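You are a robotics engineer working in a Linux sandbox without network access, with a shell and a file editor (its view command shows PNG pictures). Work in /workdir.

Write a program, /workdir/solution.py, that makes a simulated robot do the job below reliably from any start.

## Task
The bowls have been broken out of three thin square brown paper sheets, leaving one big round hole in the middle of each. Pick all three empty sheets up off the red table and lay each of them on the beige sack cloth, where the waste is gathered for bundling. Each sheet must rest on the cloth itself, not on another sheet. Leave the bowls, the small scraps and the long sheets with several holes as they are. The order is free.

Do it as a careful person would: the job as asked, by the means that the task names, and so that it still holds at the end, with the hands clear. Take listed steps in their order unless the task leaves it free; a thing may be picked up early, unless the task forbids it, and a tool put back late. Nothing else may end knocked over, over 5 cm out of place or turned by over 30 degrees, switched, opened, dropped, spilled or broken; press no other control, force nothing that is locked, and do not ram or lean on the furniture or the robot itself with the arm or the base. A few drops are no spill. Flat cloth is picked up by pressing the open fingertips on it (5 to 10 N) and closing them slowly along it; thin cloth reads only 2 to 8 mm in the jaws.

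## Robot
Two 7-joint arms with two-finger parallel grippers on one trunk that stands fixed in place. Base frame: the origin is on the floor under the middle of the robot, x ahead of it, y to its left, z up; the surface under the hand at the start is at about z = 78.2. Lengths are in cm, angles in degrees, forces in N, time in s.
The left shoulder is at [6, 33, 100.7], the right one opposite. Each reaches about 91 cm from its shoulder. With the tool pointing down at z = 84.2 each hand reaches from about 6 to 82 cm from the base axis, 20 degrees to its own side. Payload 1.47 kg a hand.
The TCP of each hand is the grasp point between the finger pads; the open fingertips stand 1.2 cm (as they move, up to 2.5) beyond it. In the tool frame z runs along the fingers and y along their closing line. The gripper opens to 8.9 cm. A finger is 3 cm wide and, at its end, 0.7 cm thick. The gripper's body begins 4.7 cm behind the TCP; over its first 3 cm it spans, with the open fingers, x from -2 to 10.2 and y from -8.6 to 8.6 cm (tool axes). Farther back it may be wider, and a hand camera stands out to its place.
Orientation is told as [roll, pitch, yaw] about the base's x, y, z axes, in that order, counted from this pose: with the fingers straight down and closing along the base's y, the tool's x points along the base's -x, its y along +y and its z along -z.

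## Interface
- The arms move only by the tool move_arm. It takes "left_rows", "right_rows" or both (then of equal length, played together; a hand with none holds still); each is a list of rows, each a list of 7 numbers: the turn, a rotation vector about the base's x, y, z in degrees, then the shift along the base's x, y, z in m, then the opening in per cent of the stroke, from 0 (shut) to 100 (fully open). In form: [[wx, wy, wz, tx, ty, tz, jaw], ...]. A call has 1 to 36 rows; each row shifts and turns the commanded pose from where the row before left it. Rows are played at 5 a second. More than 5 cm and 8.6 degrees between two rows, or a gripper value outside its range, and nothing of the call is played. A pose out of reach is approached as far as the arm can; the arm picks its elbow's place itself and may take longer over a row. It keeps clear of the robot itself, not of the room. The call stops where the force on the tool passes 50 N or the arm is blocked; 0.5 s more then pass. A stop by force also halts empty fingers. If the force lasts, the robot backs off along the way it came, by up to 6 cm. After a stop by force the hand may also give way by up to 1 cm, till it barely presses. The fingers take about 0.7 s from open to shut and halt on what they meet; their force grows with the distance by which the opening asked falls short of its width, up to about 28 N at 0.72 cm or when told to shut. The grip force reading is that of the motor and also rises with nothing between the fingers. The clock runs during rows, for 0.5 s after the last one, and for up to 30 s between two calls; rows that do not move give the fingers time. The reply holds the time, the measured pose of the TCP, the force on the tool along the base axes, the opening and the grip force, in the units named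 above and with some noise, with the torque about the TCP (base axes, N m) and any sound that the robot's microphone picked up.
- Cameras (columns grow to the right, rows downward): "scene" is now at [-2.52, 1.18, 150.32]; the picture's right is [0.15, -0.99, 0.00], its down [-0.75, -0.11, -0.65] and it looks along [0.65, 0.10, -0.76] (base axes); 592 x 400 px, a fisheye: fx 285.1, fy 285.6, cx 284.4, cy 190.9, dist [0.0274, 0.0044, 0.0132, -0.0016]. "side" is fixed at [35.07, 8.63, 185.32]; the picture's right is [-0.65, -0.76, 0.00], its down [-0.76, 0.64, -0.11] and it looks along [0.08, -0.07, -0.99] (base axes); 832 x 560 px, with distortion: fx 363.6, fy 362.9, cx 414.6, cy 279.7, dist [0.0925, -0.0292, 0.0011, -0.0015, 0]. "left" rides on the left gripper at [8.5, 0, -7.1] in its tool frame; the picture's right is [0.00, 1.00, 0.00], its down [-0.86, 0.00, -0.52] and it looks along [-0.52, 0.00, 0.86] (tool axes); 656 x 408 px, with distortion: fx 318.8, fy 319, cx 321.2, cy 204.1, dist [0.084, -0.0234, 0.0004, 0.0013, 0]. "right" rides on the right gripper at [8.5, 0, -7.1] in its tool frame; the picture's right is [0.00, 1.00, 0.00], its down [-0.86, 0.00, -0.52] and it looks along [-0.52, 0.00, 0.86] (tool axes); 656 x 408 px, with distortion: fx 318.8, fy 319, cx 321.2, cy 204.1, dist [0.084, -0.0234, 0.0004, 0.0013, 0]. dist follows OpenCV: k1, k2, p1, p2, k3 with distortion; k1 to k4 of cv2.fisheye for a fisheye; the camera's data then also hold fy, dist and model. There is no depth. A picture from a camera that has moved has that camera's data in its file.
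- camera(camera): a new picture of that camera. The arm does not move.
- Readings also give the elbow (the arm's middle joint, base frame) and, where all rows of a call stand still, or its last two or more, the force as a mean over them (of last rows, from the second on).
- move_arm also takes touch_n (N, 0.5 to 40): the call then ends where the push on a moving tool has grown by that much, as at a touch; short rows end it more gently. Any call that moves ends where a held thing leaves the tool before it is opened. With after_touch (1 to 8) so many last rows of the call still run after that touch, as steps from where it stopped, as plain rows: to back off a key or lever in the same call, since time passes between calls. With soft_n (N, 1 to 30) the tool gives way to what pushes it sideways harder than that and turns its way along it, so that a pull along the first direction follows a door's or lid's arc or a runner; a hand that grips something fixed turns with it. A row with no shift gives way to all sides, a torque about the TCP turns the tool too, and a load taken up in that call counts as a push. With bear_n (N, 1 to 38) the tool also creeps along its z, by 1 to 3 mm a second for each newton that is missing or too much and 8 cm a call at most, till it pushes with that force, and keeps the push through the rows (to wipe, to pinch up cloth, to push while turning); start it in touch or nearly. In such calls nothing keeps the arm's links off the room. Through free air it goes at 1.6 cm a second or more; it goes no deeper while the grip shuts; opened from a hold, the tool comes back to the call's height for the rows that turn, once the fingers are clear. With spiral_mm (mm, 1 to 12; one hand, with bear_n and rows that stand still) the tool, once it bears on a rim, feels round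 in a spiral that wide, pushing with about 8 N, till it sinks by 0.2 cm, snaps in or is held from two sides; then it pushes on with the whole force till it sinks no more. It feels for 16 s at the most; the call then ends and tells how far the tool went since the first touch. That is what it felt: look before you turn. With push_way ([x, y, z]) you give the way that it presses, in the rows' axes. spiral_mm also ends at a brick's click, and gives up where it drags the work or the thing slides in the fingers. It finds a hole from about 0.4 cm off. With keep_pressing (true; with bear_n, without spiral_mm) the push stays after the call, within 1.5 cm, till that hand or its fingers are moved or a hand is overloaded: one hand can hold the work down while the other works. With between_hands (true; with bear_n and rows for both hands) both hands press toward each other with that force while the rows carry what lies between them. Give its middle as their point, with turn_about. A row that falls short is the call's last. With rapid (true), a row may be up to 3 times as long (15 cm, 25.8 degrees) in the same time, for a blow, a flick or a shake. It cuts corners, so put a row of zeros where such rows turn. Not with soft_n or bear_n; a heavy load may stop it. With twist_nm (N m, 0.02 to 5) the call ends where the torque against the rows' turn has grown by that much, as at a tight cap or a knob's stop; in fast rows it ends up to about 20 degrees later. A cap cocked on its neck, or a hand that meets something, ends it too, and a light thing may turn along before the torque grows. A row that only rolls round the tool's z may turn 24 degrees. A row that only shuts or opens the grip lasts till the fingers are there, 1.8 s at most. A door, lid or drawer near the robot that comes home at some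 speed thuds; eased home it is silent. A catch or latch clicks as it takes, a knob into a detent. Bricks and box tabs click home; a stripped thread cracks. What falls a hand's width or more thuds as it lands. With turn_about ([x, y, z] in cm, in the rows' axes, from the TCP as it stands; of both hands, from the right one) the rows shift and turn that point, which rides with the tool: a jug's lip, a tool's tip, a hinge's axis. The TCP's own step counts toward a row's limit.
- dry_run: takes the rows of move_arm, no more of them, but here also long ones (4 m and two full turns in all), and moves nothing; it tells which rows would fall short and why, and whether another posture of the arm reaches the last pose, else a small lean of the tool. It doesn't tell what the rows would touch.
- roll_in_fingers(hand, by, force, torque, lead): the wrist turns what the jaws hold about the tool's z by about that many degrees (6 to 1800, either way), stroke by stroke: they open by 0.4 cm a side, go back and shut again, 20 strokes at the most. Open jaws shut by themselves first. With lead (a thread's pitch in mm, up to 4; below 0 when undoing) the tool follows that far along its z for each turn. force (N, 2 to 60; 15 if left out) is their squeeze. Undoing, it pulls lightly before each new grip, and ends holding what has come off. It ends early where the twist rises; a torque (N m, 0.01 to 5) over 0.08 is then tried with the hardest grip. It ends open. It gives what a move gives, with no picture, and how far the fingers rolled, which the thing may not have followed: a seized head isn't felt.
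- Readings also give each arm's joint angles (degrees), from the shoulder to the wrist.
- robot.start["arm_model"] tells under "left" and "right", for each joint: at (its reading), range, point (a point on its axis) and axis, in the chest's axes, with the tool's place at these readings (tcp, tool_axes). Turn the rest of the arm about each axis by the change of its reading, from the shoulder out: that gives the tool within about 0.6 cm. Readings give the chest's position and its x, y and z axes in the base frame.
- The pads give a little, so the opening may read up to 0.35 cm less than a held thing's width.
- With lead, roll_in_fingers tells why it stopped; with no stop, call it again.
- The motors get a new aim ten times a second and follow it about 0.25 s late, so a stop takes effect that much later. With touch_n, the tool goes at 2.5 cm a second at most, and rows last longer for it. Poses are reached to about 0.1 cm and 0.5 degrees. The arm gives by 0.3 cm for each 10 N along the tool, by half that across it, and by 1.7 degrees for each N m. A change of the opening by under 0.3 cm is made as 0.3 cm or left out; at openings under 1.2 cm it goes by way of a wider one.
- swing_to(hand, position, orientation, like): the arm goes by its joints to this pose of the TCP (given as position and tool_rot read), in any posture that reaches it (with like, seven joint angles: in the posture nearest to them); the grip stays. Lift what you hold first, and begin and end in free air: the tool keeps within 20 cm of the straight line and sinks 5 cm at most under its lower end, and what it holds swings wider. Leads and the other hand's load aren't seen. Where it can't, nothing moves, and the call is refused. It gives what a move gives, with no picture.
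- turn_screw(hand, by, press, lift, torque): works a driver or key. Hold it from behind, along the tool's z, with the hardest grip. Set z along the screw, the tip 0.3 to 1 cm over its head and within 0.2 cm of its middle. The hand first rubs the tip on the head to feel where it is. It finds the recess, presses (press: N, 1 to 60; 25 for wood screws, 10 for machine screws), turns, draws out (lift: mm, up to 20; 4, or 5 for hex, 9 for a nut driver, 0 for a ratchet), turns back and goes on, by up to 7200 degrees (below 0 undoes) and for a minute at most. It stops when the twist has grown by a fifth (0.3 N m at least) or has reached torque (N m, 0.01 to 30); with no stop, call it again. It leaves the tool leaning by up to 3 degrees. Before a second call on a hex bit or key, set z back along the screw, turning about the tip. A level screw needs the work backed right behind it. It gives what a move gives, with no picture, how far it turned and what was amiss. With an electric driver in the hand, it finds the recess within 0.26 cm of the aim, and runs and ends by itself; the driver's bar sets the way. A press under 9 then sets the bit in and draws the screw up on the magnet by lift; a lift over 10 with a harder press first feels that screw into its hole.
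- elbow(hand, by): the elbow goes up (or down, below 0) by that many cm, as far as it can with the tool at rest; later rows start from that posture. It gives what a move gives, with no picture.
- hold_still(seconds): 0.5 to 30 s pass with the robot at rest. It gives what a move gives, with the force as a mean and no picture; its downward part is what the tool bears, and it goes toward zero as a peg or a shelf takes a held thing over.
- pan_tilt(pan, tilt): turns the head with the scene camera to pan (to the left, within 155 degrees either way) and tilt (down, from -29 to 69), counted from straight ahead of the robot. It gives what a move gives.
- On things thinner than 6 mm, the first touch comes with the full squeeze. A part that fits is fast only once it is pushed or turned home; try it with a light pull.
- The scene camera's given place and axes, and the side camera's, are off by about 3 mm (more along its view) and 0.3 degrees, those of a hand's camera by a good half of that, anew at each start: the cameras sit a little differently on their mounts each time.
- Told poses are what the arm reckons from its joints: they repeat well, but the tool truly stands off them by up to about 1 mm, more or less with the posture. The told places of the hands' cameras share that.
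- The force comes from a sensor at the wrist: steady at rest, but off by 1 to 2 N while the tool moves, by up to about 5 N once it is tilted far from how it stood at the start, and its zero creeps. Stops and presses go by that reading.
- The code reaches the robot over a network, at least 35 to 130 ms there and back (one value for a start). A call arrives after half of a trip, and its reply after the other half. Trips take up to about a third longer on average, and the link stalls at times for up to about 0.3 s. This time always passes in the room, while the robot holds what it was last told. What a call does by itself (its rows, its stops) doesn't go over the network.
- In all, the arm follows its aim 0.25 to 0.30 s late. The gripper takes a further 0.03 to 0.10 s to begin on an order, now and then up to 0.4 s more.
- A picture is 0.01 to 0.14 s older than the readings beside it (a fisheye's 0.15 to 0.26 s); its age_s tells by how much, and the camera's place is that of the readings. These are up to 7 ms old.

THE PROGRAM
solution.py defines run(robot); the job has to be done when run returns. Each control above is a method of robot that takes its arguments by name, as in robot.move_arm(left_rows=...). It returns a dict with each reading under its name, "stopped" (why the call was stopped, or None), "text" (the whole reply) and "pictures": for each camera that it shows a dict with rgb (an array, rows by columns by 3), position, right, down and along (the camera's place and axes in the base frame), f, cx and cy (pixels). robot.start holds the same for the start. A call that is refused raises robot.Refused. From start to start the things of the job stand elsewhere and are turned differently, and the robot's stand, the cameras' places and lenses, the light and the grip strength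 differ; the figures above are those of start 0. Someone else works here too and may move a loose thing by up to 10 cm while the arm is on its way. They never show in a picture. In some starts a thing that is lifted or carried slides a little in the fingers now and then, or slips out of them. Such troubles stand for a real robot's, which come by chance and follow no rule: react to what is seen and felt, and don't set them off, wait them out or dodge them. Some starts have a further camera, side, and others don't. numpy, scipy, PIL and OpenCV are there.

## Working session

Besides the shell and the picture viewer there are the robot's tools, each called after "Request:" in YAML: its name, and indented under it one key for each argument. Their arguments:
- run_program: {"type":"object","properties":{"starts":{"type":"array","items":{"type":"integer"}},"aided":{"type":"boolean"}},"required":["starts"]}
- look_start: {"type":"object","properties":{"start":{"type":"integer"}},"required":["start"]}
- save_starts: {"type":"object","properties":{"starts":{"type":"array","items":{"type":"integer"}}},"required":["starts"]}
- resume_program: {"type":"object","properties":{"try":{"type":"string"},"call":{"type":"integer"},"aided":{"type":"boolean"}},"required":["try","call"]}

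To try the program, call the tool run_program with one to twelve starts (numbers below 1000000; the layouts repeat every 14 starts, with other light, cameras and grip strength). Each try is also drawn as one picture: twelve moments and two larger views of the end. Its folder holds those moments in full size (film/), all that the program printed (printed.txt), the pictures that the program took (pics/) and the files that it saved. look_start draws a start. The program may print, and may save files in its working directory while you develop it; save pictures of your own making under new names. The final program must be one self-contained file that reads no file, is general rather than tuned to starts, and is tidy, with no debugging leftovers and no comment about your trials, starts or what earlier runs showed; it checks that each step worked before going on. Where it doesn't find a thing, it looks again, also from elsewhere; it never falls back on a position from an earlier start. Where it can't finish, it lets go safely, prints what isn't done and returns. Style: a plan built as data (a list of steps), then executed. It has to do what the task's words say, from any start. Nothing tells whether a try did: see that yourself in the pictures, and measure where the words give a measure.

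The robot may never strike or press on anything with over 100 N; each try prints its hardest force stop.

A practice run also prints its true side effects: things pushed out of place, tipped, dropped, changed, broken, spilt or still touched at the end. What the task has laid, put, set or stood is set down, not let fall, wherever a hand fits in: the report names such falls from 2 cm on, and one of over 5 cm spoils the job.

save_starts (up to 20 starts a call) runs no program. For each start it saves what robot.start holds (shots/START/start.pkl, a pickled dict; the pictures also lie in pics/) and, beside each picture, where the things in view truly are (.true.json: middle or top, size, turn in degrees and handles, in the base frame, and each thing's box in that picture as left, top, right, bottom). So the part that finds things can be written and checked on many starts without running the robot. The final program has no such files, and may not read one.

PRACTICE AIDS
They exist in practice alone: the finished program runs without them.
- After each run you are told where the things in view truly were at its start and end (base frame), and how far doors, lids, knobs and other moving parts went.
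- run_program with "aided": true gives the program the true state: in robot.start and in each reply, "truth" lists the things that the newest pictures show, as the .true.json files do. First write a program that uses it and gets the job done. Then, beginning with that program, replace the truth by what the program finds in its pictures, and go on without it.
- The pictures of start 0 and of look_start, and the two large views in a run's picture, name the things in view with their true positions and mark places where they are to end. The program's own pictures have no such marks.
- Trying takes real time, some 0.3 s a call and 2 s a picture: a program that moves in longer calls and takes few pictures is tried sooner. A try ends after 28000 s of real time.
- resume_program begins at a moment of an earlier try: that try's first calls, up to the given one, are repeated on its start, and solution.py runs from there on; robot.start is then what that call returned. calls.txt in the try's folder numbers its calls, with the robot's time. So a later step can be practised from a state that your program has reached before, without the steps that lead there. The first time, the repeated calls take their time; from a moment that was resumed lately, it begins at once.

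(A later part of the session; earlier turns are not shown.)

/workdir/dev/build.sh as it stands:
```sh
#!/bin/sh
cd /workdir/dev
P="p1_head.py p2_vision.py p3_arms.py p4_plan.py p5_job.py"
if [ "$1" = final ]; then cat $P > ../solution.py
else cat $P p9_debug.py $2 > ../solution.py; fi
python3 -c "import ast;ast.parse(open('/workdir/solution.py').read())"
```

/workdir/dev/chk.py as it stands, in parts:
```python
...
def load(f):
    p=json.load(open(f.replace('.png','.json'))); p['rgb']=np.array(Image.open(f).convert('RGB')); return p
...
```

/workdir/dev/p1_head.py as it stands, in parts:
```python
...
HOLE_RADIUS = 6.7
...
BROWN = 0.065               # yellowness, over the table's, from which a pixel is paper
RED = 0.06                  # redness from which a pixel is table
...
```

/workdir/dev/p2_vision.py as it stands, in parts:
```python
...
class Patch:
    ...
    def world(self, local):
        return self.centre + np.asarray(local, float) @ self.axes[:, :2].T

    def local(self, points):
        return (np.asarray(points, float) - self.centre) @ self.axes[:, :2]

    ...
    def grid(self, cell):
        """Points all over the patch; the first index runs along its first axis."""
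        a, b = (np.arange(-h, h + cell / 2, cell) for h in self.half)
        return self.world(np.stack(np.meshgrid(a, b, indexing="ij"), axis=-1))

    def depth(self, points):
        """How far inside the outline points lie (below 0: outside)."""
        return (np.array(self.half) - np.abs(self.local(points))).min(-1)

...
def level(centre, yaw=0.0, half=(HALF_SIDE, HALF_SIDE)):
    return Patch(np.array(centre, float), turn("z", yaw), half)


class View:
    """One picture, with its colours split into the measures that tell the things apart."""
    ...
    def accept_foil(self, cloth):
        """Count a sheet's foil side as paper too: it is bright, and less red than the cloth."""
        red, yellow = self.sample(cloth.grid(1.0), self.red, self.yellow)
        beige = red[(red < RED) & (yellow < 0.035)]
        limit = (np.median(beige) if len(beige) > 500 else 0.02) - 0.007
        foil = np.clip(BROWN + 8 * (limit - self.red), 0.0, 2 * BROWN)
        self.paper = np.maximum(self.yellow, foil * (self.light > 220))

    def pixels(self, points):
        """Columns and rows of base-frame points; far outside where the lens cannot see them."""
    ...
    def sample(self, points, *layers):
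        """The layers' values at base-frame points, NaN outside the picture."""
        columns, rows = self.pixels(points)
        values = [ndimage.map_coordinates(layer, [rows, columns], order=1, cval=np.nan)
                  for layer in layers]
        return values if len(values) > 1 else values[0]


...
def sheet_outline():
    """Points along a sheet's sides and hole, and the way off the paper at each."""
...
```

```bash
cd /workdir/dev; cat p5_job.py; cat e15.py; cat e12.py
```

```text
# ---------------------------------------------------------------------------- doing

PARK = {"left": upright([18, 60, 108]), "right": upright([18, -60, 108])}
HEAD_AIMS = [(-6, 48), (14, 48), (-28, 45), (-6, 62)]
SHOW_PLACES = [(15, 2, 0), (8, 10, 12)]     # from the edge, along it, and the hand's azimuth
LOOK_HEIGHT = 19.0          # of the TCP over the table, to measure one sheet
LEG = 24.0                  # the longest single tow
CLEARANCES = (0.8, 0.8, 0.5, 0.3)           # of fingers over the cloth, so as not to drag it
TWISTS = (0, -6, 6, -12)    # of a laid sheet against the cloth, where the wrist needs it
EMPTY_WIDTH = 0.03          # shut jaws that read less hold nothing
ROUNDS = 12


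class Job:
    """What is known of the table, and the steps that a plan is made of."""

    def __init__(self, robot):
        self.arms = Arms(robot)
        self.table = TABLE_GUESS
        self.table_felt = False
        self.edge = None
        self.cloth = None
        self.laid, self.waiting = [], []
        self.either_side = False    # whether a sheet may lie with its foil side up
        self.sheet = None       # the one being worked on, as last measured
        self.places = []        # where it may be laid
        self.hold = None        # set while it is between the fingers

    # -- looking

    def view(self, camera):
        view = self.arms.view(camera)
        if self.either_side:
            view.accept_foil(self.cloth)
        return view

    def rise(self, hand, opening):
        """Lift an empty hand clear of everything on the table."""
        now = self.arms.pose(hand)
        lift = self.table + LOOK_HEIGHT - 4.0 - now.position[2]
        if lift > 0 or abs(now.opening - opening) > 0.3:
            self.arms.play(hand, [Pose(now.position + max(lift, 0) * UP, now.axes, opening)])

    def hover(self, hand, goal, posture=UPRIGHT_POSTURE):
        """Bring an empty hand to a pose high over the table."""
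        self.rise(hand, goal.opening)
        try:
            self.arms.swing(hand, goal, posture)
        except Failed:
            self.arms.move(hand, goal)

    def park(self, hand):
        if not self.arms.is_at(hand, PARK[hand]):
            self.hover(hand, PARK[hand])

    def aim_head(self, pan, tilt):
        if np.abs(np.subtract(self.arms.reading["head pan, tilt"], (pan, tilt))).max() > 1:
            self.arms.call("pan_tilt", pan=pan, tilt=tilt)
            self.arms.call("hold_still", seconds=0.5)

    def look_from_head(self):
        """Find the edge, the cloth and the sheets, turning the head while any is missing."""
        sheets, cloth = [], None
        area = level([62.0, 0.0, self.table + SHEET_RISE], half=(48, 78))
        for pan, tilt in HEAD_AIMS:
            self.aim_head(pan, tilt)
            view = self.view("scene")
            for sheet in measure_sheets(view, area):
                if all(apart(sheet.centre, known.centre) > 6 for known in sheets):
                    sheets.append(sheet)
            if self.edge is None:
                self.edge = find_edge(view, self.table, -50, 50)
            cloth = cloth or find_cloth(view, self.table + CLOTH_RISE, sheets)
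            if len(sheets) >= SHEET_COUNT and cloth and self.edge is not None:
                break
        return sheets, cloth

    def resting_height(self, sheet):
        share = np.mean(self.cloth.depth(sheet.grid(3.0)) > 0)
        return self.table + SHEET_RISE + min(1.0, 1.5 * share) * (LAID_RISE - SHEET_RISE)

    def resting(self, view, sheet):
        """Move a sheet along the line of sight to the height that the cloth gives it."""
        z, sight = self.resting_height(sheet), sheet.centre - view.position
        return level(view.position + sight * (z - view.position[2]) / sight[2], sheet.yaw)

    def look_at_cloth(self, rough):
        """Measure the cloth with the right hand's camera; returns the sheets on and near it."""
        for back, height in ((22, 40), (30, 34)):
            spot = on_level(rough.world([-back, 0]), self.table + height)
            self.hover("right", watching("right", spot, rough.centre))
            view = self.view("right")
            area = level(on_level(rough.centre, self.table + LAID_RISE), half=(42, 45))
            sheets = measure_sheets(view, area)
            cloth = find_cloth(view, self.table + CLOTH_RISE, sheets, rough)
            if cloth:
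                self.cloth = cloth
                return [self.resting(view, sheet) for sheet in sheets]
        raise Failed("the cloth is not where the head saw it")

    def look_round(self):
        """Find everything anew; returns the sheets, but for what lies beyond the cloth."""
        self.park("left")
        self.park("right")
        sheets, rough = self.look_from_head()
        rough = rough or self.cloth
        if rough is None or self.edge is None:
            raise Failed("the cloth or the table's edge is not to be seen")
        closer = self.look_at_cloth(rough)
        sheets = closer + [s for s in sheets if all(apart(s.centre, c.centre) > 7 for c in closer)]
        return [s for s in sheets if self.cloth.local(s.centre)[0] < self.cloth.half[0] + 2]

    def survey(self):
        """Sort the sheets into laid and waiting ones; one that is missing may have turned over."""
        for either_side in (False, True):
            self.either_side = either_side
            sheets = self.look_round()
            if len(sheets) >= SHEET_COUNT:
                break
        self.laid, self.waiting = sort_sheets(sheets, self.cloth)

    def look_down(self, hand, expected):
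        """Measure the sheet, at or on its way to a place, and the table's edge if that is near."""
        spot = on_level(expected - [3, 0, 0], self.table + LOOK_HEIGHT)
        near = apart(spot, SHOULDERS[hand]) < UPRIGHT_REACH
        self.hover(hand, upright(spot) if near else watching(hand, spot + 8 * UP, expected))
        view = self.view(hand)
        area = level(on_level(expected, self.resting_height(level(expected))), half=(32, 32))
        trail = np.linspace(self.sheet.centre, expected, 12)
        found = [sheet for sheet in measure_sheets(view, area)
                 if min(apart(sheet.centre, spot) for spot in trail) < 4.0]
        if not found:
            raise Failed("the sheet is not where it should be")
        self.sheet, y = self.resting(view, found[0]), expected[1]
        edge = find_edge(view, self.table, y - 25, y + 25)
        if edge is not None and abs(np.polyval(edge - self.edge, y)) < 2.0:
            self.edge = self.edge + [0, np.polyval(edge - self.edge, y)]
        if apart(self.sheet.centre, expected) > 6.0:
            self.look_down(hand, self.sheet.centre)

    def check_sheet(self, hand):
        """Fail unless a close camera still shows paper, and none in the hole, where it was."""
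        view = self.view(hand)
        points = self.sheet.grid(0.5).reshape(-1, 3)
        radius = np.linalg.norm(self.sheet.local(points), axis=1)
        paper, light = view.sample(points, view.paper, view.light)
        seen, on_table = light > 90, points[:, 0] > np.polyval(self.edge, points[:, 1]) + 1.0
        rim = paper[seen & (radius > HOLE_RADIUS + 0.7) & (self.sheet.depth(points) > 0.9)]
        hole = paper[seen & on_table & (radius < HOLE_RADIUS - 0.8)]
        if len(rim) < 20 or np.mean(rim > BROWN) < 0.6 or sum(hole > BROWN) > 0.12 * len(hole):
            raise Failed("the sheet has moved")

    # -- planning

    def places_for(self, sheet, twists):
        others = without(sheet, self.laid + self.waiting)
        return [place for place in free_places(self.cloth, others, twists)
                if leaves_room(self.cloth, [*self.laid, place])]

    def make_plan(self):
        """The steps that bring one more sheet to a place of its own on the cloth."""
        astray = [sheet for sheet in self.waiting if self.cloth.depth(sheet.centre) > -2.5]
        if astray:
            return self.plan_shift(astray)
        if not self.waiting:
            raise Failed("a sheet is not to be seen")
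        sheet, route = choose_slide(self.waiting, self.laid + self.waiting, self.edge, self.cloth)
        self.places = self.places_for(sheet, TWISTS)
        if not self.places:
            raise Failed("no free place on the cloth")
        far_left = sheet.centre[1] > 10 and apart(sheet.centre, SHOULDERS["right"]) > 58
        hand, other = ("left", "right") if far_left else ("right", "left")
        return [
            (self.park, {"hand": other}),
            (self.locate, {"hand": hand, "sheet": sheet}),
            *[(self.slide, {"hand": hand, "goal": goal}) for goal in route],
            (self.hang_over, {"hand": hand}),
            (self.park, {"hand": "left"}),
            (self.take, {}),
            (self.inspect, {}),
            (self.lay, {"places": self.places}),
        ]

    def plan_shift(self, astray):
        """The steps for a sheet that came down over the hem, on another or in the way."""
        options = []
        for sheet in astray:
            others = without(sheet, self.laid + self.waiting)
            for place in self.places_for(sheet, [wrap(sheet.yaw - self.cloth.yaw, 90)]):
                cost = apart(sheet.centre, place.centre)
                options.append((cost + 40 * crowding(sheet, [place.centre], others), sheet, place))
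        if not options:
            raise Failed("no free place on the cloth")
        _, sheet, place = min(options, key=lambda option: option[0])
        return [
            (self.locate, {"hand": "right", "sheet": sheet}),
            (self.shift, {"goal": place.centre}),
        ]

    # -- steps

    def locate(self, hand, sheet):
        self.sheet = sheet
        self.look_down(hand, sheet.centre)

    def slide(self, hand, goal):
        """Bring the sheet to a place in short tows, as the fingers may ride over its rim."""
        for _ in range(8):
            distance = apart(self.sheet.centre, goal)
            if distance < 2.0:
                return
            self.tow(hand, self.sheet.centre + (goal - self.sheet.centre) / np.ceil(distance / LEG))
        raise Failed("the sheet does not follow the fingers")

    def shift(self, goal):
        """Bring the sheet to a place on the cloth, with the fingers as high as will catch it."""
        for clearance in CLEARANCES:
            self.tow("right", goal, clearance)
            if apart(self.sheet.centre, goal) < 1.5:
                return
        raise Failed("the sheet does not follow the fingers")

    def tow(self, hand, goal, clearance=0.0):
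        """Set the shut fingers in the hole and draw the sheet along."""
        way = heading(bearing(goal - self.sheet.centre))
        start, touch = self.sheet.centre + 2.0 * way, self.table + TIP
        axes = towing(hand, start, bearing(way))

        def fingers(point, z):
            return Pose(on_level(point - TIP * axes[:, 2], z), axes, 0.0)

        self.arms.move(hand, fingers(start, touch + 6), fingers(start, touch + 1.2), step=3.0)
        if not self.arms.touch_down(hand, touch - 2.0, touch + 0.2 if self.table_felt else 0.0):
            raise Failed("no table under the fingers")
        z = self.arms.pose(hand).position[2]
        if not clearance:
            self.check_footing(hand, z - TIP)
        stop = goal + TOW_LAG * way
        step = max(0.25, apart(start, stop) / 33)
        for press in (0.05, 0.0, -0.05):        # less each time that the fingertips dig in
            now, height = self.arms.pose(hand), z + clearance - press
            path = [Pose(on_level(now.position, height), axes, 0.0), fingers(stop, height)]
            if not self.arms.play(hand, path, step=step, touch_n=15.0):
                break
        end = self.arms.pose(hand)
        self.arms.play(hand, [end.shifted(0.2 * UP - way), end.shifted(4 * UP - 2 * way)], step=1.5)
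        self.look_down(hand, end.position + TIP * axes[:, 2] - TOW_LAG * way)

    def check_footing(self, hand, height):
        """Fail unless the fingers stand on the table in the hole; a first touch sets its height."""
        self.check_sheet(hand)
        if not self.table_felt:
            self.table, self.table_felt = height, True
        elif height > self.table + 0.4:
            raise Failed("the fingers stand on something")

    def hang_over(self, hand):
        """Draw the sheet square to the edge, far enough to be gripped and not so far as to tip."""
        for _ in range(5):
            x, y, z = self.sheet.centre
            spot = np.array([np.polyval(self.edge, y) + HOLD_BACK, y, z])
            if abs(x - spot[0]) < 0.9:
                return
            self.tow(hand, spot)
        raise Failed("the sheet does not come to rest at the edge")

    def choose_grip(self):
        """A grip in reach, if possible one with which the hand also gets to the best place."""
        options = grips(self.sheet, self.edge)[:50]
        for place in (self.places[0], None):
            for sheet, hold in options:
                above, before, entry, *lift = grip_path(sheet, hold)
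                path = [above, before.shifted(-before.axes[:, 2]), entry, lift[-1]]
                if place:
                    slid = Hold(hold.ahead + 1.0, hold.left, hold.yaw - 5.0)
                    path.append(self.showing(slid, *SHOW_PLACES[0]))
                    path += lay_path(place, slid, self.table)
                if self.arms.can_reach("right", path):
                    return sheet, hold
        raise Failed("the overhang cannot be gripped where it lies")

    def take(self):
        """Put a finger under the overhang, raise it until it lies along the pads, and shut."""
        ready = on_level([self.sheet.centre[0] + 3, 8.0], self.table + LOOK_HEIGHT)
        self.hover("right", Pose(ready, turn("z", 15) @ lying(ENTRY_PITCH), ENTRY_OPENING),
                   LYING_POSTURE)
        sheet, hold = self.choose_grip()
        above, before, entry, *lift = grip_path(sheet, hold)
        self.arms.move("right", above)
        self.check_sheet("right")
        self.arms.move("right", before, step=2.0)
        self.hold = hold
        self.arms.move("right", entry, step=1.0)
        self.arms.move("right", *lift, step=0.8, step_turn=2.5)
        self.arms.set_jaws("right", 0.0)
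        if not self.pinches():
            raise Failed("the fingers shut on nothing")
        inward = level(sheet.centre + [2, 0, 0], sheet.yaw)
        self.carry(hold.tool(inward, self.table + CARRY_HEIGHT, CARRY_PITCH))

    def carry(self, pose):
        self.arms.move("right", pose, step=2.5, step_turn=5.0)

    def showing(self, hold, inward, along, azimuth):
        spot = level([np.polyval(self.edge, along) + inward, along, 0.0], azimuth + hold.yaw)
        return hold.tool(spot, self.table + CARRY_HEIGHT, CARRY_PITCH)

    def inspect(self):
        """Show the sheet to the head's camera, and measure how it lies in the fingers."""
        self.aim_head(*HEAD_AIMS[0])
        for show_place in SHOW_PLACES:
            self.carry(self.showing(self.hold, *show_place))
            tool = self.arms.pose("right")
            expected, plane = self.hold.sheet(tool), Hold(0.0, 0.0, 0.0).sheet(tool)
            area = Patch(expected.centre, plane.axes, (20, 20))
            for sheet in measure_sheets(self.view("scene"), area):
                if apart(sheet.centre, expected.centre) < 5:
                    self.hold = Hold(*plane.local(sheet.centre),
                                     wrap(bearing(plane.axes.T @ sheet.axes[:, 0]), 90))
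                    return
        raise Failed("the sheet is not to be seen in the hand")

    def lay(self, places):
        """Set the far side down, lower the near side on the lower finger, and draw it out."""
        paths = (lay_path(place, self.hold, self.table) for place in places)
        path = next((path for path in paths if self.arms.can_reach("right", path)), None)
        if path is None:
            raise Failed("no free place is in reach")
        over, down, *lowering = path
        self.carry(over)
        self.arms.move("right", down, step=0.7)
        self.arms.set_jaws("right", slack(LAY_PITCH, LAY_PITCH))
        self.hold = None
        self.arms.follow("right", lowering, step=0.7, step_turn=2.5)
        back = -heading(bearing(down.axes[:, 2]))
        clear = lowering[-1].shifted(5.0 * back + 0.5 * UP)
        self.arms.follow("right", [clear], step=0.6)
        self.arms.follow("right", [clear.shifted(3 * back + 12 * UP)])

    def pinches(self):
        """Whether the fingers are shut, with the sheet still between them."""
        lost = "left the tool" in (self.arms.reading.get("stopped") or "")
        shut = self.arms.opening["right"] == 0
        return shut and not lost and self.arms.width("right") > EMPTY_WIDTH

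    def back_out(self):
        """Open the fingers and draw them straight back, as a sheet may still lean on them."""
        self.hold = None
        self.arms.set_jaws("right", ENTRY_OPENING)
        now = self.arms.pose("right")
        length = np.clip(now.position[0] - np.polyval(self.edge, now.position[1]) + 8, 6, 15)
        back = -heading(bearing(now.axes[:, 2]))
        self.arms.play("right", [now.shifted(length * back)], step=1.0)

    def let_go(self):
        """After a failed step: leave no sheet in the air, and lift the hands clear."""
        try:
            if self.hold and self.pinches():
                held = self.hold.sheet(self.arms.pose("right"))
                self.lay([*self.places, level(held.centre, held.yaw)])
        except Failed as trouble:
            print(f"While setting the sheet down: {trouble}")
        if self.hold:
            self.back_out()
        for hand in ("left", "right"):
            self.rise(hand, self.arms.opening[hand])


def run(robot):
    job = Job(robot)
    for rounds_left in range(ROUNDS, -1, -1):
        try:
            job.survey()
            if len(job.laid) >= SHEET_COUNT:
                print("All three sheets lie on the cloth, side by side.")
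                return
            if rounds_left:
                for step, arguments in job.make_plan():
                    step(**arguments)
        except Failed as trouble:
            print(f"Looking again: {trouble}")
            job.let_go()
    print(f"Not done: only {len(job.laid)} of {SHEET_COUNT} sheets lie well on the cloth.")


_lay=Job.lay
_drop={'n':0}
def _dl(self,places):
    seed=int(self.arms.robot.start['pictures']['scene']['rgb'][::7,::7].sum())
    rng=np.random.default_rng(seed); k=rng.choice([1,2,2]); f=rng.choice([0.1,0.25,0.5,0.65,0.8])
    _drop['n']+=1
    if _drop['n']-1==k:
        now=self.hold.sheet(self.arms.pose('right')); p=places[0]
        if k==1: p=level(self.cloth.world([-4,11]),self.cloth.yaw)
        mid=level(now.centre+(p.centre-now.centre)*f, now.yaw+wrap(p.yaw-now.yaw,360)*f)
        low=self.hold.tool(mid,self.table+CARRY_HEIGHT,LAY_PITCH); high=low.shifted(12*UP)
        self.carry(high)
        rolled=[Pose(high.position,high.axes@turn('z',-a),0.0) for a in (60,120,180)]
        self.arms.follow('right',rolled)
        self.arms.follow('right',[rolled[-1].shifted(-14*UP)],step=1.5)
        self.arms.set_jaws('right',2.0)
        here=self.arms.pose('right'); back=-heading(bearing(here.axes[:,2]))
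        self.arms.play('right',[here.shifted(6*back)],step=1.0)
        self.arms.play('right',[here.shifted(6*back+14*UP)])
        self.hold=None
        print(f'DROPPED flipped k={k} f={f:.2f} {_fmt(mid)}')
        raise Failed('test flip')
    return _lay(self,places)
Job.lay=_dl


_lay=Job.lay
_drop={'n':0}
def _dl(self,places):
    seed=int(self.arms.robot.start['pictures']['scene']['rgb'][::7,::7].sum())
    rng=np.random.default_rng(seed); k=rng.choice([0,0,1,2]); f=rng.uniform(0.35,0.85)
    _drop['n']+=1
    if _drop['n']-1==k:
        now=self.hold.sheet(self.arms.pose('right')); p=places[0]
        mid=level(now.centre+(p.centre-now.centre)*f, now.yaw+wrap(p.yaw-now.yaw,360)*f)
        self.carry(self.hold.tool(mid,self.table+CARRY_HEIGHT-1.0,LAY_PITCH))
        self.arms.set_jaws('right',6.0)
        here=self.arms.pose('right'); back=-heading(bearing(here.axes[:,2]))
        self.arms.play('right',[here.shifted(6*back+1.5*UP)],step=3.0)
        self.arms.set_jaws('right',0.0)
        print(f'DROPPED k={k} f={f:.2f} {_fmt(mid)}')
        raise Failed('test drop')
    return _lay(self,places)
Job.lay=_dl
```

```bash
cd /workdir/dev; cat chk.py; cat foil1.py; grep -v '^      \. ' ../runs/035_start22/printed.txt | tail -60; ls ../runs/035_start22/pics | head -100
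```

```text
import sys,json
exec(open('p1_head.py').read()+open('p2_vision.py').read())
from PIL import Image
def load(f):
    p=json.load(open(f.replace('.png','.json'))); p['rgb']=np.array(Image.open(f).convert('RGB')); return p
if __name__=='__main__':
    f=sys.argv[1]; x,y,yaw=map(float,sys.argv[2:5]); view=View(load(f)); sheet=level([x,y,78.46],yaw)
    points = sheet.grid(0.5).reshape(-1, 3)
    radius = np.linalg.norm(sheet.local(points), axis=1)
    yellow, light = view.sample(points, view.yellow, view.light)
    seen = light > 90
    paper = yellow[seen & (radius > HOLE_RADIUS + 0.6) & (sheet.depth(points) > 0.6)]
    hole = yellow[seen & (radius < HOLE_RADIUS - 0.8)]
    print(len(paper),np.mean(paper>BROWN),np.percentile(paper,[5,25,50]),len(hole),np.mean(hole>BROWN),np.percentile(hole,[50,80,95]))
    fit=fit_sheet(view,sheet); print(fit and (fit.centre,fit.yaw))
    im=view.picture['rgb'].copy(); im2=np.dstack([np.clip(view.yellow*1000+50,0,255)]*3).astype(np.uint8); im2[view.yellow>BROWN,2]=0
    u,v=view.pixels(sheet.world(sheet_outline()[0]))
    for a,b in zip(u,v): cv2.circle(im,(int(a),int(b)),1,(0,255,255),-1)
    Image.fromarray(np.hstack([im,im2])).save('v.png')
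import glob
exec(open('chk.py').read().split("if __name__")[0])
d='../runs/032_start4209/pics/'
cloth=level([81.5,-31.4,78.7],-21,(20,25))
for f in sorted(glob.glob(d+'*.png')):
    n=int(f.split('/')[-1][:3])
    if not 170<n<186: continue
    v=View(load(f)); v.accept_foil(cloth)
    area=level([62,0,78.45],half=(48,78)) if 'scene' in f else level([81,-31,80],half=(42,45))
    S=measure_sheets(v,area); print(n,[(s.centre[:2].round(1).tolist(),round(s.yaw)) for s in S])
    c=find_cloth(v,78.7,S,None if 'scene' in f else cloth); print('   ',c and (c.centre.round(1),round(c.yaw),np.round(c.half,1)))
  49.7 tow [] ->   dry=0
  68.1 take [] ->  H(8.2,0.0,-2) az 25 w 0.11 dry=1
      TRUTH scene [((36.2, -37.8, 78.5), 14.0, 0), ((37.2, -1.9, 78.4), 74.0, 0), ((40.5, 2.2, 84.7), 178.0, 15)] [[75.7, -25.9, 79.0]]
  70.0 inspect [] ->  H(9.6,0.2,-1)P(40.9,2.2,84.4 y-1 t15) dry=1
  83.8 lay [] ->   dry=2
      TRUTH scene [((36.2, -37.8, 78.5), 14.0, 0), ((37.2, -1.9, 78.4), 74.0, 0), ((81.2, -40.8, 80.3), 160.0, 6)] [[75.7, -25.9, 79.0]]
  93.7 survey [] ->  laid [P(81.6,-41.2,80.0 y-20 t0)] waiting [P(36.7,-37.9,78.5 y13 t0) P(37.8,-1.9,78.5 y-16 t0)] cloth P(75.7,-26.4,78.7 y-21 t0 h20.0,25.0) edge [-0.0, 24.32] gaps [] margins [0.1] dry=2
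  98.1 look_down [] ->  P(37.3,-1.9,78.5 y-17 t0) edge 24.30 table 78.23 dry=2
      TRUTH right [((32.4, 12.1, 78.4), 76.0, 0), ((36.2, -37.8, 78.5), 14.0, 0), ((81.2, -40.8, 80.3), 160.0, 6)] [[75.7, -25.9, 79.0]]
 115.7 look_down [] ->  P(32.5,12.1,78.5 y-15 t0) edge 24.60 table 78.23 dry=2
 115.7 tow [] ->   dry=2
      TRUTH right [((27.7, 12.3, 78.4), 77.0, 0), ((36.2, -37.8, 78.5), 14.0, 0), ((81.2, -40.8, 80.3), 160.0, 6)] [[75.7, -25.9, 79.0]]
 130.2 look_down [] ->  P(27.9,12.2,78.5 y-14 t0) edge 24.55 table 78.23 dry=2
 130.2 tow [] ->   dry=2
 144.2 take [] ->  H(8.2,-1.0,-14) az 0 w 0.11 dry=6
      TRUTH scene [((36.2, -37.8, 78.5), 14.0, 0), ((40.6, 1.9, 84.6), 78.0, 15), ((81.2, -40.8, 80.3), 160.0, 6)] [[75.7, -25.9, 79.0]]
 146.0 inspect [] ->  H(9.9,-1.0,-13)P(41.4,2.0,84.2 y-13 t15) dry=6
DROPPED flipped k=1 f=0.50 P(58.6,-6.4,81.5 y-17 t0)
Looking again: test flip
      TRUTH scene [((36.2, -37.8, 78.5), 14.0, 0), ((59.1, -3.5, 79.5), -71.0, 172), ((81.1, -40.8, 80.1), 160.0, 5)] [[75.5, -26.0, 78.9]]
 185.0 survey [] ->  laid [P(81.1,-41.0,80.0 y-20 t0)] waiting [P(59.4,-3.5,79.0 y20 t0) P(36.7,-37.9,78.5 y13 t0)] cloth P(75.9,-26.4,78.7 y-22 t0 h19.6,25.0) edge [-0.0, 24.56] gaps [] margins [0.3] dry=6
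 189.2 look_down [] ->  P(59.5,-3.9,79.2 y23 t0) edge 24.55 table 78.23 dry=6
Looking again: the sheet has moved
      REFUSED swing_to was refused: it found no way there; nothing moved
 219.9 survey [] ->  laid [P(81.1,-41.1,80.0 y-20 t0)] waiting [P(59.4,-3.6,79.0 y20 t0) P(36.7,-37.9,78.5 y13 t0)] cloth P(75.9,-26.5,78.7 y-22 t0 h19.6,25.0) edge [-0.0, 24.56] gaps [] margins [0.3] dry=6
 223.8 look_down [] ->  P(59.6,-3.8,79.2 y23 t0) edge 24.55 table 78.23 dry=6
Looking again: the sheet has moved
 253.8 survey [] ->  laid [P(81.0,-41.1,80.0 y-20 t0)] waiting [P(59.4,-3.6,79.0 y19 t0) P(36.6,-37.9,78.5 y13 t0)] cloth P(75.9,-26.5,78.7 y-22 t0 h19.5,25.0) edge [-0.0, 24.56] gaps [] margins [0.2] dry=6
 258.3 look_down [] ->  P(59.6,-3.9,79.2 y23 t0) edge 24.55 table 78.23 dry=6
Looking again: the sheet has moved
 289.2 survey [] ->  laid [P(81.1,-41.0,80.0 y-20 t0)] waiting [P(59.4,-3.6,79.0 y19 t0) P(36.6,-37.9,78.5 y13 t0)] cloth P(76.0,-26.4,78.7 y-22 t0 h19.6,25.0) edge [-0.0, 24.56] gaps [] margins [0.3] dry=6
 293.1 look_down [] ->  P(59.5,-3.9,79.2 y23 t0) edge 24.55 table 78.23 dry=6
Looking again: the sheet has moved
 322.9 survey [] ->  laid [P(81.0,-41.0,80.0 y-20 t0)] waiting [P(59.3,-3.6,79.1 y20 t0) P(36.7,-37.9,78.5 y13 t0)] cloth P(75.7,-26.4,78.7 y-22 t0 h19.6,24.9) edge [-0.0, 24.56] gaps [] margins [0.3] dry=6
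 327.0 look_down [] ->  P(59.5,-3.9,79.2 y24 t0) edge 24.55 table 78.23 dry=6
Looking again: the sheet has moved
 356.5 survey [] ->  laid [P(81.0,-41.0,80.0 y-20 t0)] waiting [P(59.4,-3.7,79.1 y20 t0) P(36.6,-37.9,78.5 y13 t0)] cloth P(75.7,-26.4,78.7 y-22 t0 h19.6,25.0) edge [-0.0, 24.56] gaps [] margins [0.2] dry=6
 360.1 look_down [] ->  P(59.4,-3.8,79.2 y23 t0) edge 24.55 table 78.23 dry=6
Looking again: the sheet has moved
 391.0 survey [] ->  laid [P(81.1,-41.0,80.0 y-20 t0)] waiting [P(59.4,-3.6,79.1 y19 t0) P(36.6,-37.9,78.5 y13 t0)] cloth P(75.8,-26.4,78.7 y-22 t0 h19.6,24.9) edge [-0.0, 24.56] gaps [] margins [0.2] dry=6
 394.7 look_down [] ->  P(59.5,-3.9,79.2 y24 t0) edge 24.55 table 78.23 dry=6
Looking again: the sheet has moved
 425.1 survey [] ->  laid [P(80.9,-41.0,80.0 y-20 t0)] waiting [P(59.4,-3.6,79.0 y20 t0) P(36.6,-37.9,78.5 y13 t0)] cloth P(75.9,-26.4,78.7 y-22 t0 h19.5,24.9) edge [-0.0, 24.56] gaps [] margins [0.2] dry=6
 429.8 look_down [] ->  P(59.6,-3.9,79.2 y23 t0) edge 24.55 table 78.23 dry=6
Looking again: the sheet has moved
 462.3 survey [] ->  laid [P(81.0,-41.0,80.0 y-20 t0)] waiting [P(59.3,-3.6,79.0 y20 t0) P(36.7,-37.9,78.5 y13 t0)] cloth P(75.8,-26.5,78.7 y-22 t0 h19.6,25.0) edge [-0.0, 24.56] gaps [] margins [0.3] dry=6
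 466.2 look_down [] ->  P(59.5,-3.9,79.2 y23 t0) edge 24.55 table 78.23 dry=6
Looking again: the sheet has moved
 498.7 survey [] ->  laid [P(81.1,-41.1,80.0 y-20 t0)] waiting [P(59.4,-3.6,79.0 y19 t0) P(36.6,-37.9,78.5 y13 t0)] cloth P(75.9,-26.5,78.7 y-22 t0 h19.6,25.0) edge [-0.0, 24.56] gaps [] margins [0.4] dry=6
 502.5 look_down [] ->  P(59.5,-3.8,79.2 y23 t0) edge 24.55 table 78.23 dry=6
Looking again: the sheet has moved
 534.8 survey [] ->  laid [P(81.0,-41.0,80.0 y-20 t0)] waiting [P(59.4,-3.6,79.0 y20 t0) P(36.6,-37.9,78.5 y13 t0)] cloth P(75.9,-26.5,78.7 y-22 t0 h19.6,25.0) edge [-0.0, 24.56] gaps [] margins [0.4] dry=6
Not done: only 1 of 3 sheets lie well on the cloth.
                                                                                                                                                                                                                                                                                                                                                                                                                                                                                                                                                                                                                                                                                                                                                                                                                                                                                                                                                                                                                                                                                                                                                                                                                                                                                                                                                                                                                                                                                                                                                                                                                                                                                                                                                                            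                                                                                                                                                                                                                                                                                                                                                                                                                                                                                                                                                                                                                                                                                                                                                                                                                                                                                                                            
Looking again: the sheet has moved
Looking again: the sheet has moved
Looking again: the sheet has moved
Looking again: the sheet has moved
Looking again: the sheet has moved
Not done: only 1 of 3 sheets lie well on the cloth.
000_left.json
000_left.png
000_right.json
000_right.png
000_scene.json
000_scene.png
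000_side.json
000_side.png
006_scene.json
006_scene.png
008_right.json
008_right.png
012_left.json
012_left.png
017_left.json
017_left.png
023_left.json
023_left.png
027_left.json
027_left.png
033_left.json
033_left.png
041_right.json
041_right.png
049_scene.json
049_scene.png
062_scene.json
062_scene.png
064_right.json
064_right.png
067_right.json
067_right.png
070_right.json
070_right.png
076_right.json
076_right.png
080_right.json
080_right.png
086_right.json
086_right.png
095_right.json
095_right.png
103_scene.json
103_scene.png
114_scene.json
114_scene.png
117_scene.json
117_scene.png
120_scene.json
120_scene.png
123_scene.json
123_scene.png
125_right.json
125_right.png
129_scene.json
129_scene.png
131_right.json
131_right.png
133_right.json
133_right.png
137_right.json
137_right.png
142_scene.json
142_scene.png
145_scene.json
145_scene.png
148_scene.json
148_scene.png
151_scene.json
151_scene.png
153_right.json
153_right.png
157_scene.json
157_scene.png
159_right.json
159_right.png
161_right.json
161_right.png
164_right.json
164_right.png
169_scene.json
169_scene.png
172_scene.json
172_scene.png
175_scene.json
175_scene.png
178_scene.json
178_scene.png
180_right.json
180_right.png
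184_scene.json
184_scene.png
186_right.json
186_right.png
188_right.json
188_right.png
191_right.json
191_right.png
196_scene.json
196_scene.png
```

```bash
cd /workdir/dev; cat > foil2.py <<'E'
exec(open('chk.py').read().split("if __name__")[0])
f='../runs/035_start22/pics/376_right.png'
cloth=level([75.9,-26.5,78.7],-22,(19.6,25))
sheet=level([59.5,-3.9,79.2],23)
v=View(load(f))
red,yellow=v.sample(cloth.grid(1.0),v.red,v.yellow)
beige=red[(red<RED)&(yellow<0.035)]; print('beige',len(beige),np.percentile(beige,[5,50,95]) if len(beige) else None)
v.accept_foil(cloth)
points=sheet.grid(0.5).reshape(-1,3); radius=np.linalg.norm(sheet.local(points),axis=1)
paper,light,red,yellow=v.sample(points,v.paper,v.light,v.red,v.yellow)
seen=light>90
for name,m in (('rim',seen&(radius>HOLE_RADIUS+0.7)&(sheet.depth(points)>0.9)),('hole',seen&(radius<HOLE_RADIUS-0.8))):
    print(name,m.sum(),np.mean(paper[m]>BROWN))
    for n,l in (('light',light),('red',red),('yellow',yellow)): print('   ',n,np.percentile(l[m],[5,25,50,75,95]).round(3))
im=v.picture['rgb'].copy(); im2=np.dstack([np.clip(v.red*1500+100,0,255)]*3).astype(np.uint8); im2[v.paper>BROWN,2]=0
u,w=v.pixels(sheet.world(sheet_outline()[0]))
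for a,b in zip(u,w): cv2.circle(im,(int(a),int(b)),1,(0,255,255),-1)
Image.fromarray(np.hstack([im,im2])).save('v.png')
E
python3 foil2.py
```

```text
beige 82 [-0.03371125  0.0013818   0.01882431]
rim 248 0.907258064516129
    light [219.11  278.233 340.466 389.951 484.283]
    red [-0.033 -0.031 -0.028 -0.02   0.029]
    yellow [-0.001  0.009  0.016  0.023  0.034]
hole 258 0.14728682170542637
    light [104.742 165.658 239.106 381.302 504.698]
    red [-0.002  0.025  0.058  0.103  0.136]
    yellow [-0.018 -0.012 -0.003  0.008  0.018]
```

View /workdir/dev/v.png

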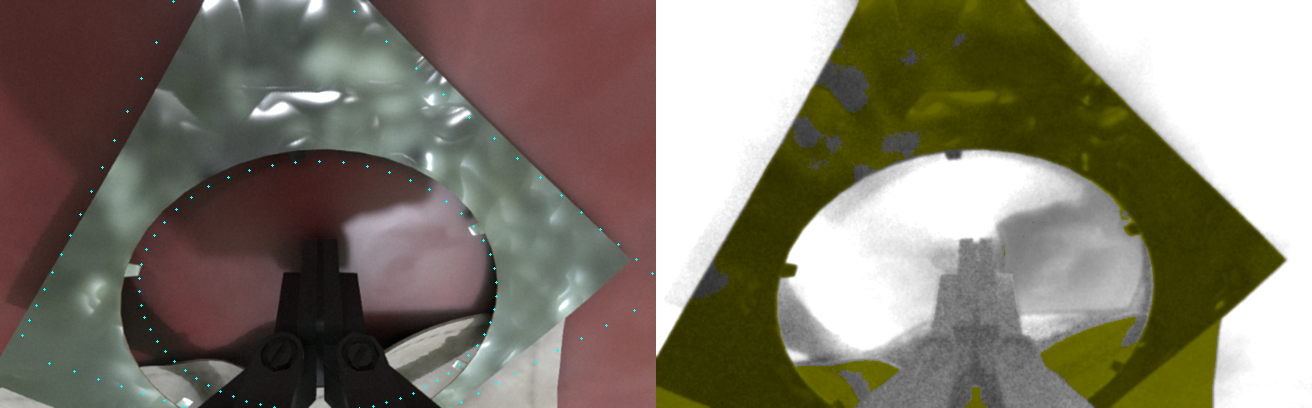

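```bash
cd /workdir/dev; python3 - <<'E'
s=open('p5_job.py').read()
old='''        seen, on_table = light > 90, points[:, 0] > np.polyval(self.edge, points[:, 1]) + 1.0
        rim = paper[seen & (radius > HOLE_RADIUS + 0.7) & (self.sheet.depth(points) > 0.9)]
        hole = paper[seen & on_table & (radius < HOLE_RADIUS - 0.8)]
'''
new='''        seen, on_table = light > 90, points[:, 0] > np.polyval(self.edge, points[:, 1]) + 1.0
        bare = on_table & (self.cloth.depth(points) < -2.0)
        rim = paper[seen & (radius > HOLE_RADIUS + 0.7) & (self.sheet.depth(points) > 0.9)]
        hole = paper[seen & bare & (radius < HOLE_RADIUS - 0.8)]
'''
assert old in s
open('p5_job.py','w').write(s.replace(old,new))
E
./build.sh debug e15.py; cat sm.sh; cat verify.py
```

```text
#!/bin/sh
# short summary of runs: sm.sh PREFIX
for d in /workdir/runs/$1*; do echo "== $(basename $d)"; grep -E 'Looking|DROPPED|REFUSED|While|heard|Not done|All three|survey|tow |take|inspect|left the|blocked|passed' $d/printed.txt | awk '!s[$0]++' | sed -E 's/ dry=[0-9]+//; s/ t0//g; s/waiting.*gaps/gaps/; s/ \[\] ->  ?/ /' | cut -c1-${2:-170}; done
exec(open('p1_head.py').read()+open('p2_vision.py').read())
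import sys
def check(name,sheets,corners):
    S=[level([x,y,80],w) for x,y,w in sheets]
    poly=np.array(corners,np.float32)
    gaps=[round(a.gap(b),1) for i,a in enumerate(S) for b in S[:i]]
    marg=[round(min(cv2.pointPolygonTest(poly,(float(c[0]),float(c[1])),True) for c in s.corners()),1) for s in S]
    share=[round(100*np.mean([cv2.pointPolygonTest(poly,(float(c[0]),float(c[1])),False)>=0 for c in s.grid(0.4).reshape(-1,3)])) for s in S]
    print(name,'gaps',gaps,'corner margins',marg,'% over cloth',share)
exec(open('ends.txt').read())
```

Request:
run_program:
  starts: [22,4,11]

```text
start 22: the program ran to its end; ended at 372 s after 220 calls; force stops 0; side effects: none; picture: runs/036_start22/film.png
truly, at the start (base frame, cm): pressed paper sheet middle [33.6, 22.9, 78.5], turned -158.0 degrees; sack cloth middle [75.7, -25.9, 79.0], its own corners [[64.3, 5.0, 78.3], [49.2, -39.8, 78.5], [86.3, -57.5, 79.4], [102.5, -9.9, 78.8]], 94% lying open; pressed paper sheet middle [37.2, -1.9, 78.4], turned 74.0 degrees; pressed paper sheet middle [36.2, -37.8, 78.5], turned 14.0 degrees; paper offcut middle [56.3, 21.8, 78.7], turned -89.0 degrees; paper offcut middle [59.6, 19.4, 78.5], turned -86.0 degrees; paper offcut middle [60.1, 23.7, 78.7], turned -90.0 degrees; paper offcut middle [55.2, 27.3, 78.5], turned -90.0 degrees; long paper trimming middle [58.6, 26.0, 79.2], its own corners [[51.8, 31.6, 79.0], [55.0, 27.0, 79.6], [66.0, 21.0, 78.5], [52.9, 32.5, 78.9]], 100% lying open; paper offcut middle [58.4, 27.4, 78.9], turned -89.0 degrees; paper offcut middle [57.4, 28.0, 78.7], turned -90.0 degrees; paper offcut middle [57.0, 31.6, 80.9], turned -99.0 degrees; paper offcut middle [65.4, 26.3, 80.6], turned -90.0 degrees
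truly, at the end (base frame, cm): pressed paper sheet middle [81.3, -40.9, 80.0], turned 161.0 degrees; sack cloth middle [75.5, -26.0, 78.8], its own corners [[64.5, 5.1, 78.3], [48.6, -40.8, 78.5], [86.3, -57.5, 79.2], [102.6, -9.9, 78.8]], 96% lying open; pressed paper sheet middle [74.1, -13.5, 79.9], turned -58.0 degrees; pressed paper sheet middle [60.6, -35.3, 80.5], turned -18.0 degrees; kitchen scale tare button middle [29.4, 68.5, 80.1], slid to -0.0 (shut 0.0, open 0.2); kitchen scale middle [38.0, 74.0, 79.1], turned -90.0 degrees
truly, parts that move: kitchen scale tare button slides from 0 (shut) to 2 (open) mm: -0 at the start, -0 to -0 on the way, -0 at the end
                                                                                                                                                                                                                                                                                                                                                                                                                                                                                                                                                                                                                                                                                                                                                                                                                                                                                                                                                                                                                                                                                                                                                                                                                                                                                                                                                                                                                                                                                                                                                                                                                                                                                                                                                                              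                                                                                                                                                                                                                                                                                                                                                                                                                                                                                                                                                                                                                                                                                     
DROPPED flipped k=1 f=0.80 P(68.9,-11.4,79.8 y-19 t0)
Looking again: test flip
All three sheets lie on the cloth, side by side.

start 4: the program ran to its end; ended at 427 s after 229 calls; force stops 0; side effects: none; picture: runs/036_start4/film.png
truly, at the start (base frame, cm): pressed paper sheet middle [40.3, 27.3, 78.5], turned 98.0 degrees; sack cloth middle [80.7, -30.9, 79.0], its own corners [[69.3, 0.0, 78.3], [54.2, -44.8, 78.5], [91.3, -62.5, 79.4], [107.5, -14.9, 78.8]], 94% lying open; pressed paper sheet middle [39.5, -6.9, 78.4], turned -90.0 degrees; pressed paper sheet middle [43.5, -27.5, 78.5], turned -86.0 degrees; paper offcut middle [61.3, 16.8, 78.7], turned -89.0 degrees; paper offcut middle [60.2, 22.3, 78.5], turned -90.0 degrees; paper offcut middle [64.6, 14.4, 78.5], turned -86.0 degrees; long paper trimming middle [63.6, 21.0, 79.2], its own corners [[56.8, 26.6, 79.0], [60.0, 22.0, 79.6], [71.0, 16.0, 78.5], [57.9, 27.5, 78.9]], 100% lying open; paper offcut middle [65.1, 18.7, 78.7], turned -90.0 degrees; paper offcut middle [62.4, 23.0, 78.7], turned -90.0 degrees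; paper offcut middle [63.4, 22.4, 78.9], turned -89.0 degrees; paper offcut middle [62.0, 26.6, 80.9], turned -99.0 degrees; paper offcut middle [70.4, 21.3, 80.6], turned -90.0 degrees; paper offcut middle [61.6, 27.9, 78.4], turned -90.0 degrees; long paper trimming middle [74.6, 27.7, 81.6], its own corners [[73.2, 34.4, 80.7], [70.4, 23.7, 81.7], [76.2, 22.4, 82.0], [75.9, 31.2, 81.4]], 100% lying open; foil paper bowl middle [70.9, 31.2, 79.9], turned -60.0 degrees
truly, at the end (base frame, cm): pressed paper sheet middle [86.6, -45.8, 79.8], turned 72.0 degrees; sack cloth middle [80.9, -30.9, 78.8], its own corners [[70.5, 0.5, 78.3], [53.6, -45.3, 78.5], [91.1, -62.5, 79.1], [108.5, -15.3, 78.8]], 97% lying open; pressed paper sheet middle [77.9, -18.6, 79.4], turned 103.0 degrees; pressed paper sheet middle [65.7, -39.3, 80.4], turned -109.0 degrees; kitchen scale tare button middle [34.4, 63.5, 80.1], slid to -0.0 (shut 0.0, open 0.2); kitchen scale middle [43.0, 69.0, 79.1], turned -90.0 degrees
truly, parts that move: kitchen scale tare button slides from 0 (shut) to 2 (open) mm: -0 at the start, -0 to -0 on the way, -0 at the end
                                                                                                                                                                                                                                                                                                                                                                                                                                                                                                                                                                                                                                                                                                                                                                                                                                                                                                                                                                                                                                                                                                                                                                                                                                                                                 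                                                                                                                                                                                                                                                                                                                                                                                                                                                                                                                                                                                                                                                                                                                                                                                                                                                                                                                                                                                                                                                                                                                             
DROPPED flipped k=1 f=0.65 P(68.7,-12.1,80.7 y-15 t0)
Looking again: test flip
Looking again: the sheet does not follow the fingers
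All three sheets lie on the cloth, side by side.

start 11: the program ran to its end; ended at 420 s after 212 calls; force stops 0; side effects: none; picture: runs/036_start11/film.png
truly, at the start (base frame, cm): pressed paper sheet middle [37.4, 37.6, 78.5], turned -16.0 degrees; sack cloth middle [80.7, -25.9, 79.0], its own corners [[69.3, 5.0, 78.3], [54.2, -39.8, 78.5], [91.3, -57.5, 79.4], [107.5, -9.9, 78.8]], 94% lying open; pressed paper sheet middle [39.0, 4.4, 78.4], turned 147.0 degrees; pressed paper sheet middle [41.0, -35.1, 78.5], turned -116.0 degrees; paper offcut middle [61.3, 21.8, 78.7], turned -89.0 degrees; paper offcut middle [60.2, 27.3, 78.5], turned -90.0 degrees; paper offcut middle [64.6, 19.4, 78.5], turned -86.0 degrees; long paper trimming middle [63.6, 26.0, 79.2], its own corners [[56.8, 31.6, 79.0], [60.0, 27.0, 79.6], [71.0, 21.0, 78.5], [57.9, 32.5, 78.9]], 100% lying open; paper offcut middle [65.1, 23.7, 78.7], turned -90.0 degrees; paper offcut middle [62.4, 28.0, 78.7], turned -90.0 degrees; paper offcut middle [63.4, 27.4, 78.9], turned -89.0 degrees; paper offcut middle [62.0, 31.6, 80.9], turned -99.0 degrees; paper offcut middle [61.6, 32.9, 78.4], turned -90.0 degrees; paper offcut middle [70.4, 26.3, 80.6], turned -90.0 degrees; foil paper bowl middle [70.9, 36.2, 79.9], turned -60.0 degrees; long paper trimming middle [74.6, 32.7, 81.6], its own corners [[73.2, 39.4, 80.7], [70.4, 28.7, 81.7], [76.2, 27.4, 82.0], [75.9, 36.2, 81.4]], 100% lying open
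truly, at the end (base frame, cm): pressed paper sheet middle [64.5, -33.3, 80.3], turned -15.0 degrees; sack cloth middle [80.9, -25.9, 78.8], its own corners [[70.6, 5.6, 78.3], [53.7, -40.7, 78.5], [91.2, -57.5, 79.2], [108.4, -10.2, 78.8]], 97% lying open; pressed paper sheet middle [86.7, -40.4, 79.8], turned 74.0 degrees; pressed paper sheet middle [77.5, -13.0, 79.4], turned 111.0 degrees; kitchen scale tare button middle [34.4, 68.5, 80.1], slid to -0.0 (shut 0.0, open 0.2); kitchen scale middle [43.0, 74.0, 79.1], turned -90.0 degrees
truly, parts that move: kitchen scale tare button slides from 0 (shut) to 2 (open) mm: -0 at the start, -0 to -0 on the way, -0 at the end
                                                                                                                                                                                                                                                                                                                                                                                                                                                                                                                                                                                                                                                                                                                                                                                                                                                                                                                                                                                                                                                                                                                                                                                                                                                                                                                                                                                                                                                                                                                                                                                                                                                                                                                                                                              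                                                                                                                                                                                                                                                                                                                                                                                                                                                                                                                                                                                                                                                   
Looking again: the sheet has moved
DROPPED flipped k=2 f=0.65 P(68.7,-8.0,80.7 y-19 t0)
Looking again: test flip
All three sheets lie on the cloth, side by side.
```

```bash
cd /workdir/dev; sed 's/k=rng.choice(\[1,2,2\]); f=rng.choice(\[0.1,0.25,0.5,0.65,0.8\])/k=1; f=0.5/' e15.py > e16.py; grep -n "k=1" e16.py; ./build.sh debug e16.py
```

```text
7:    rng=np.random.default_rng(seed); k=1; f=0.5
```

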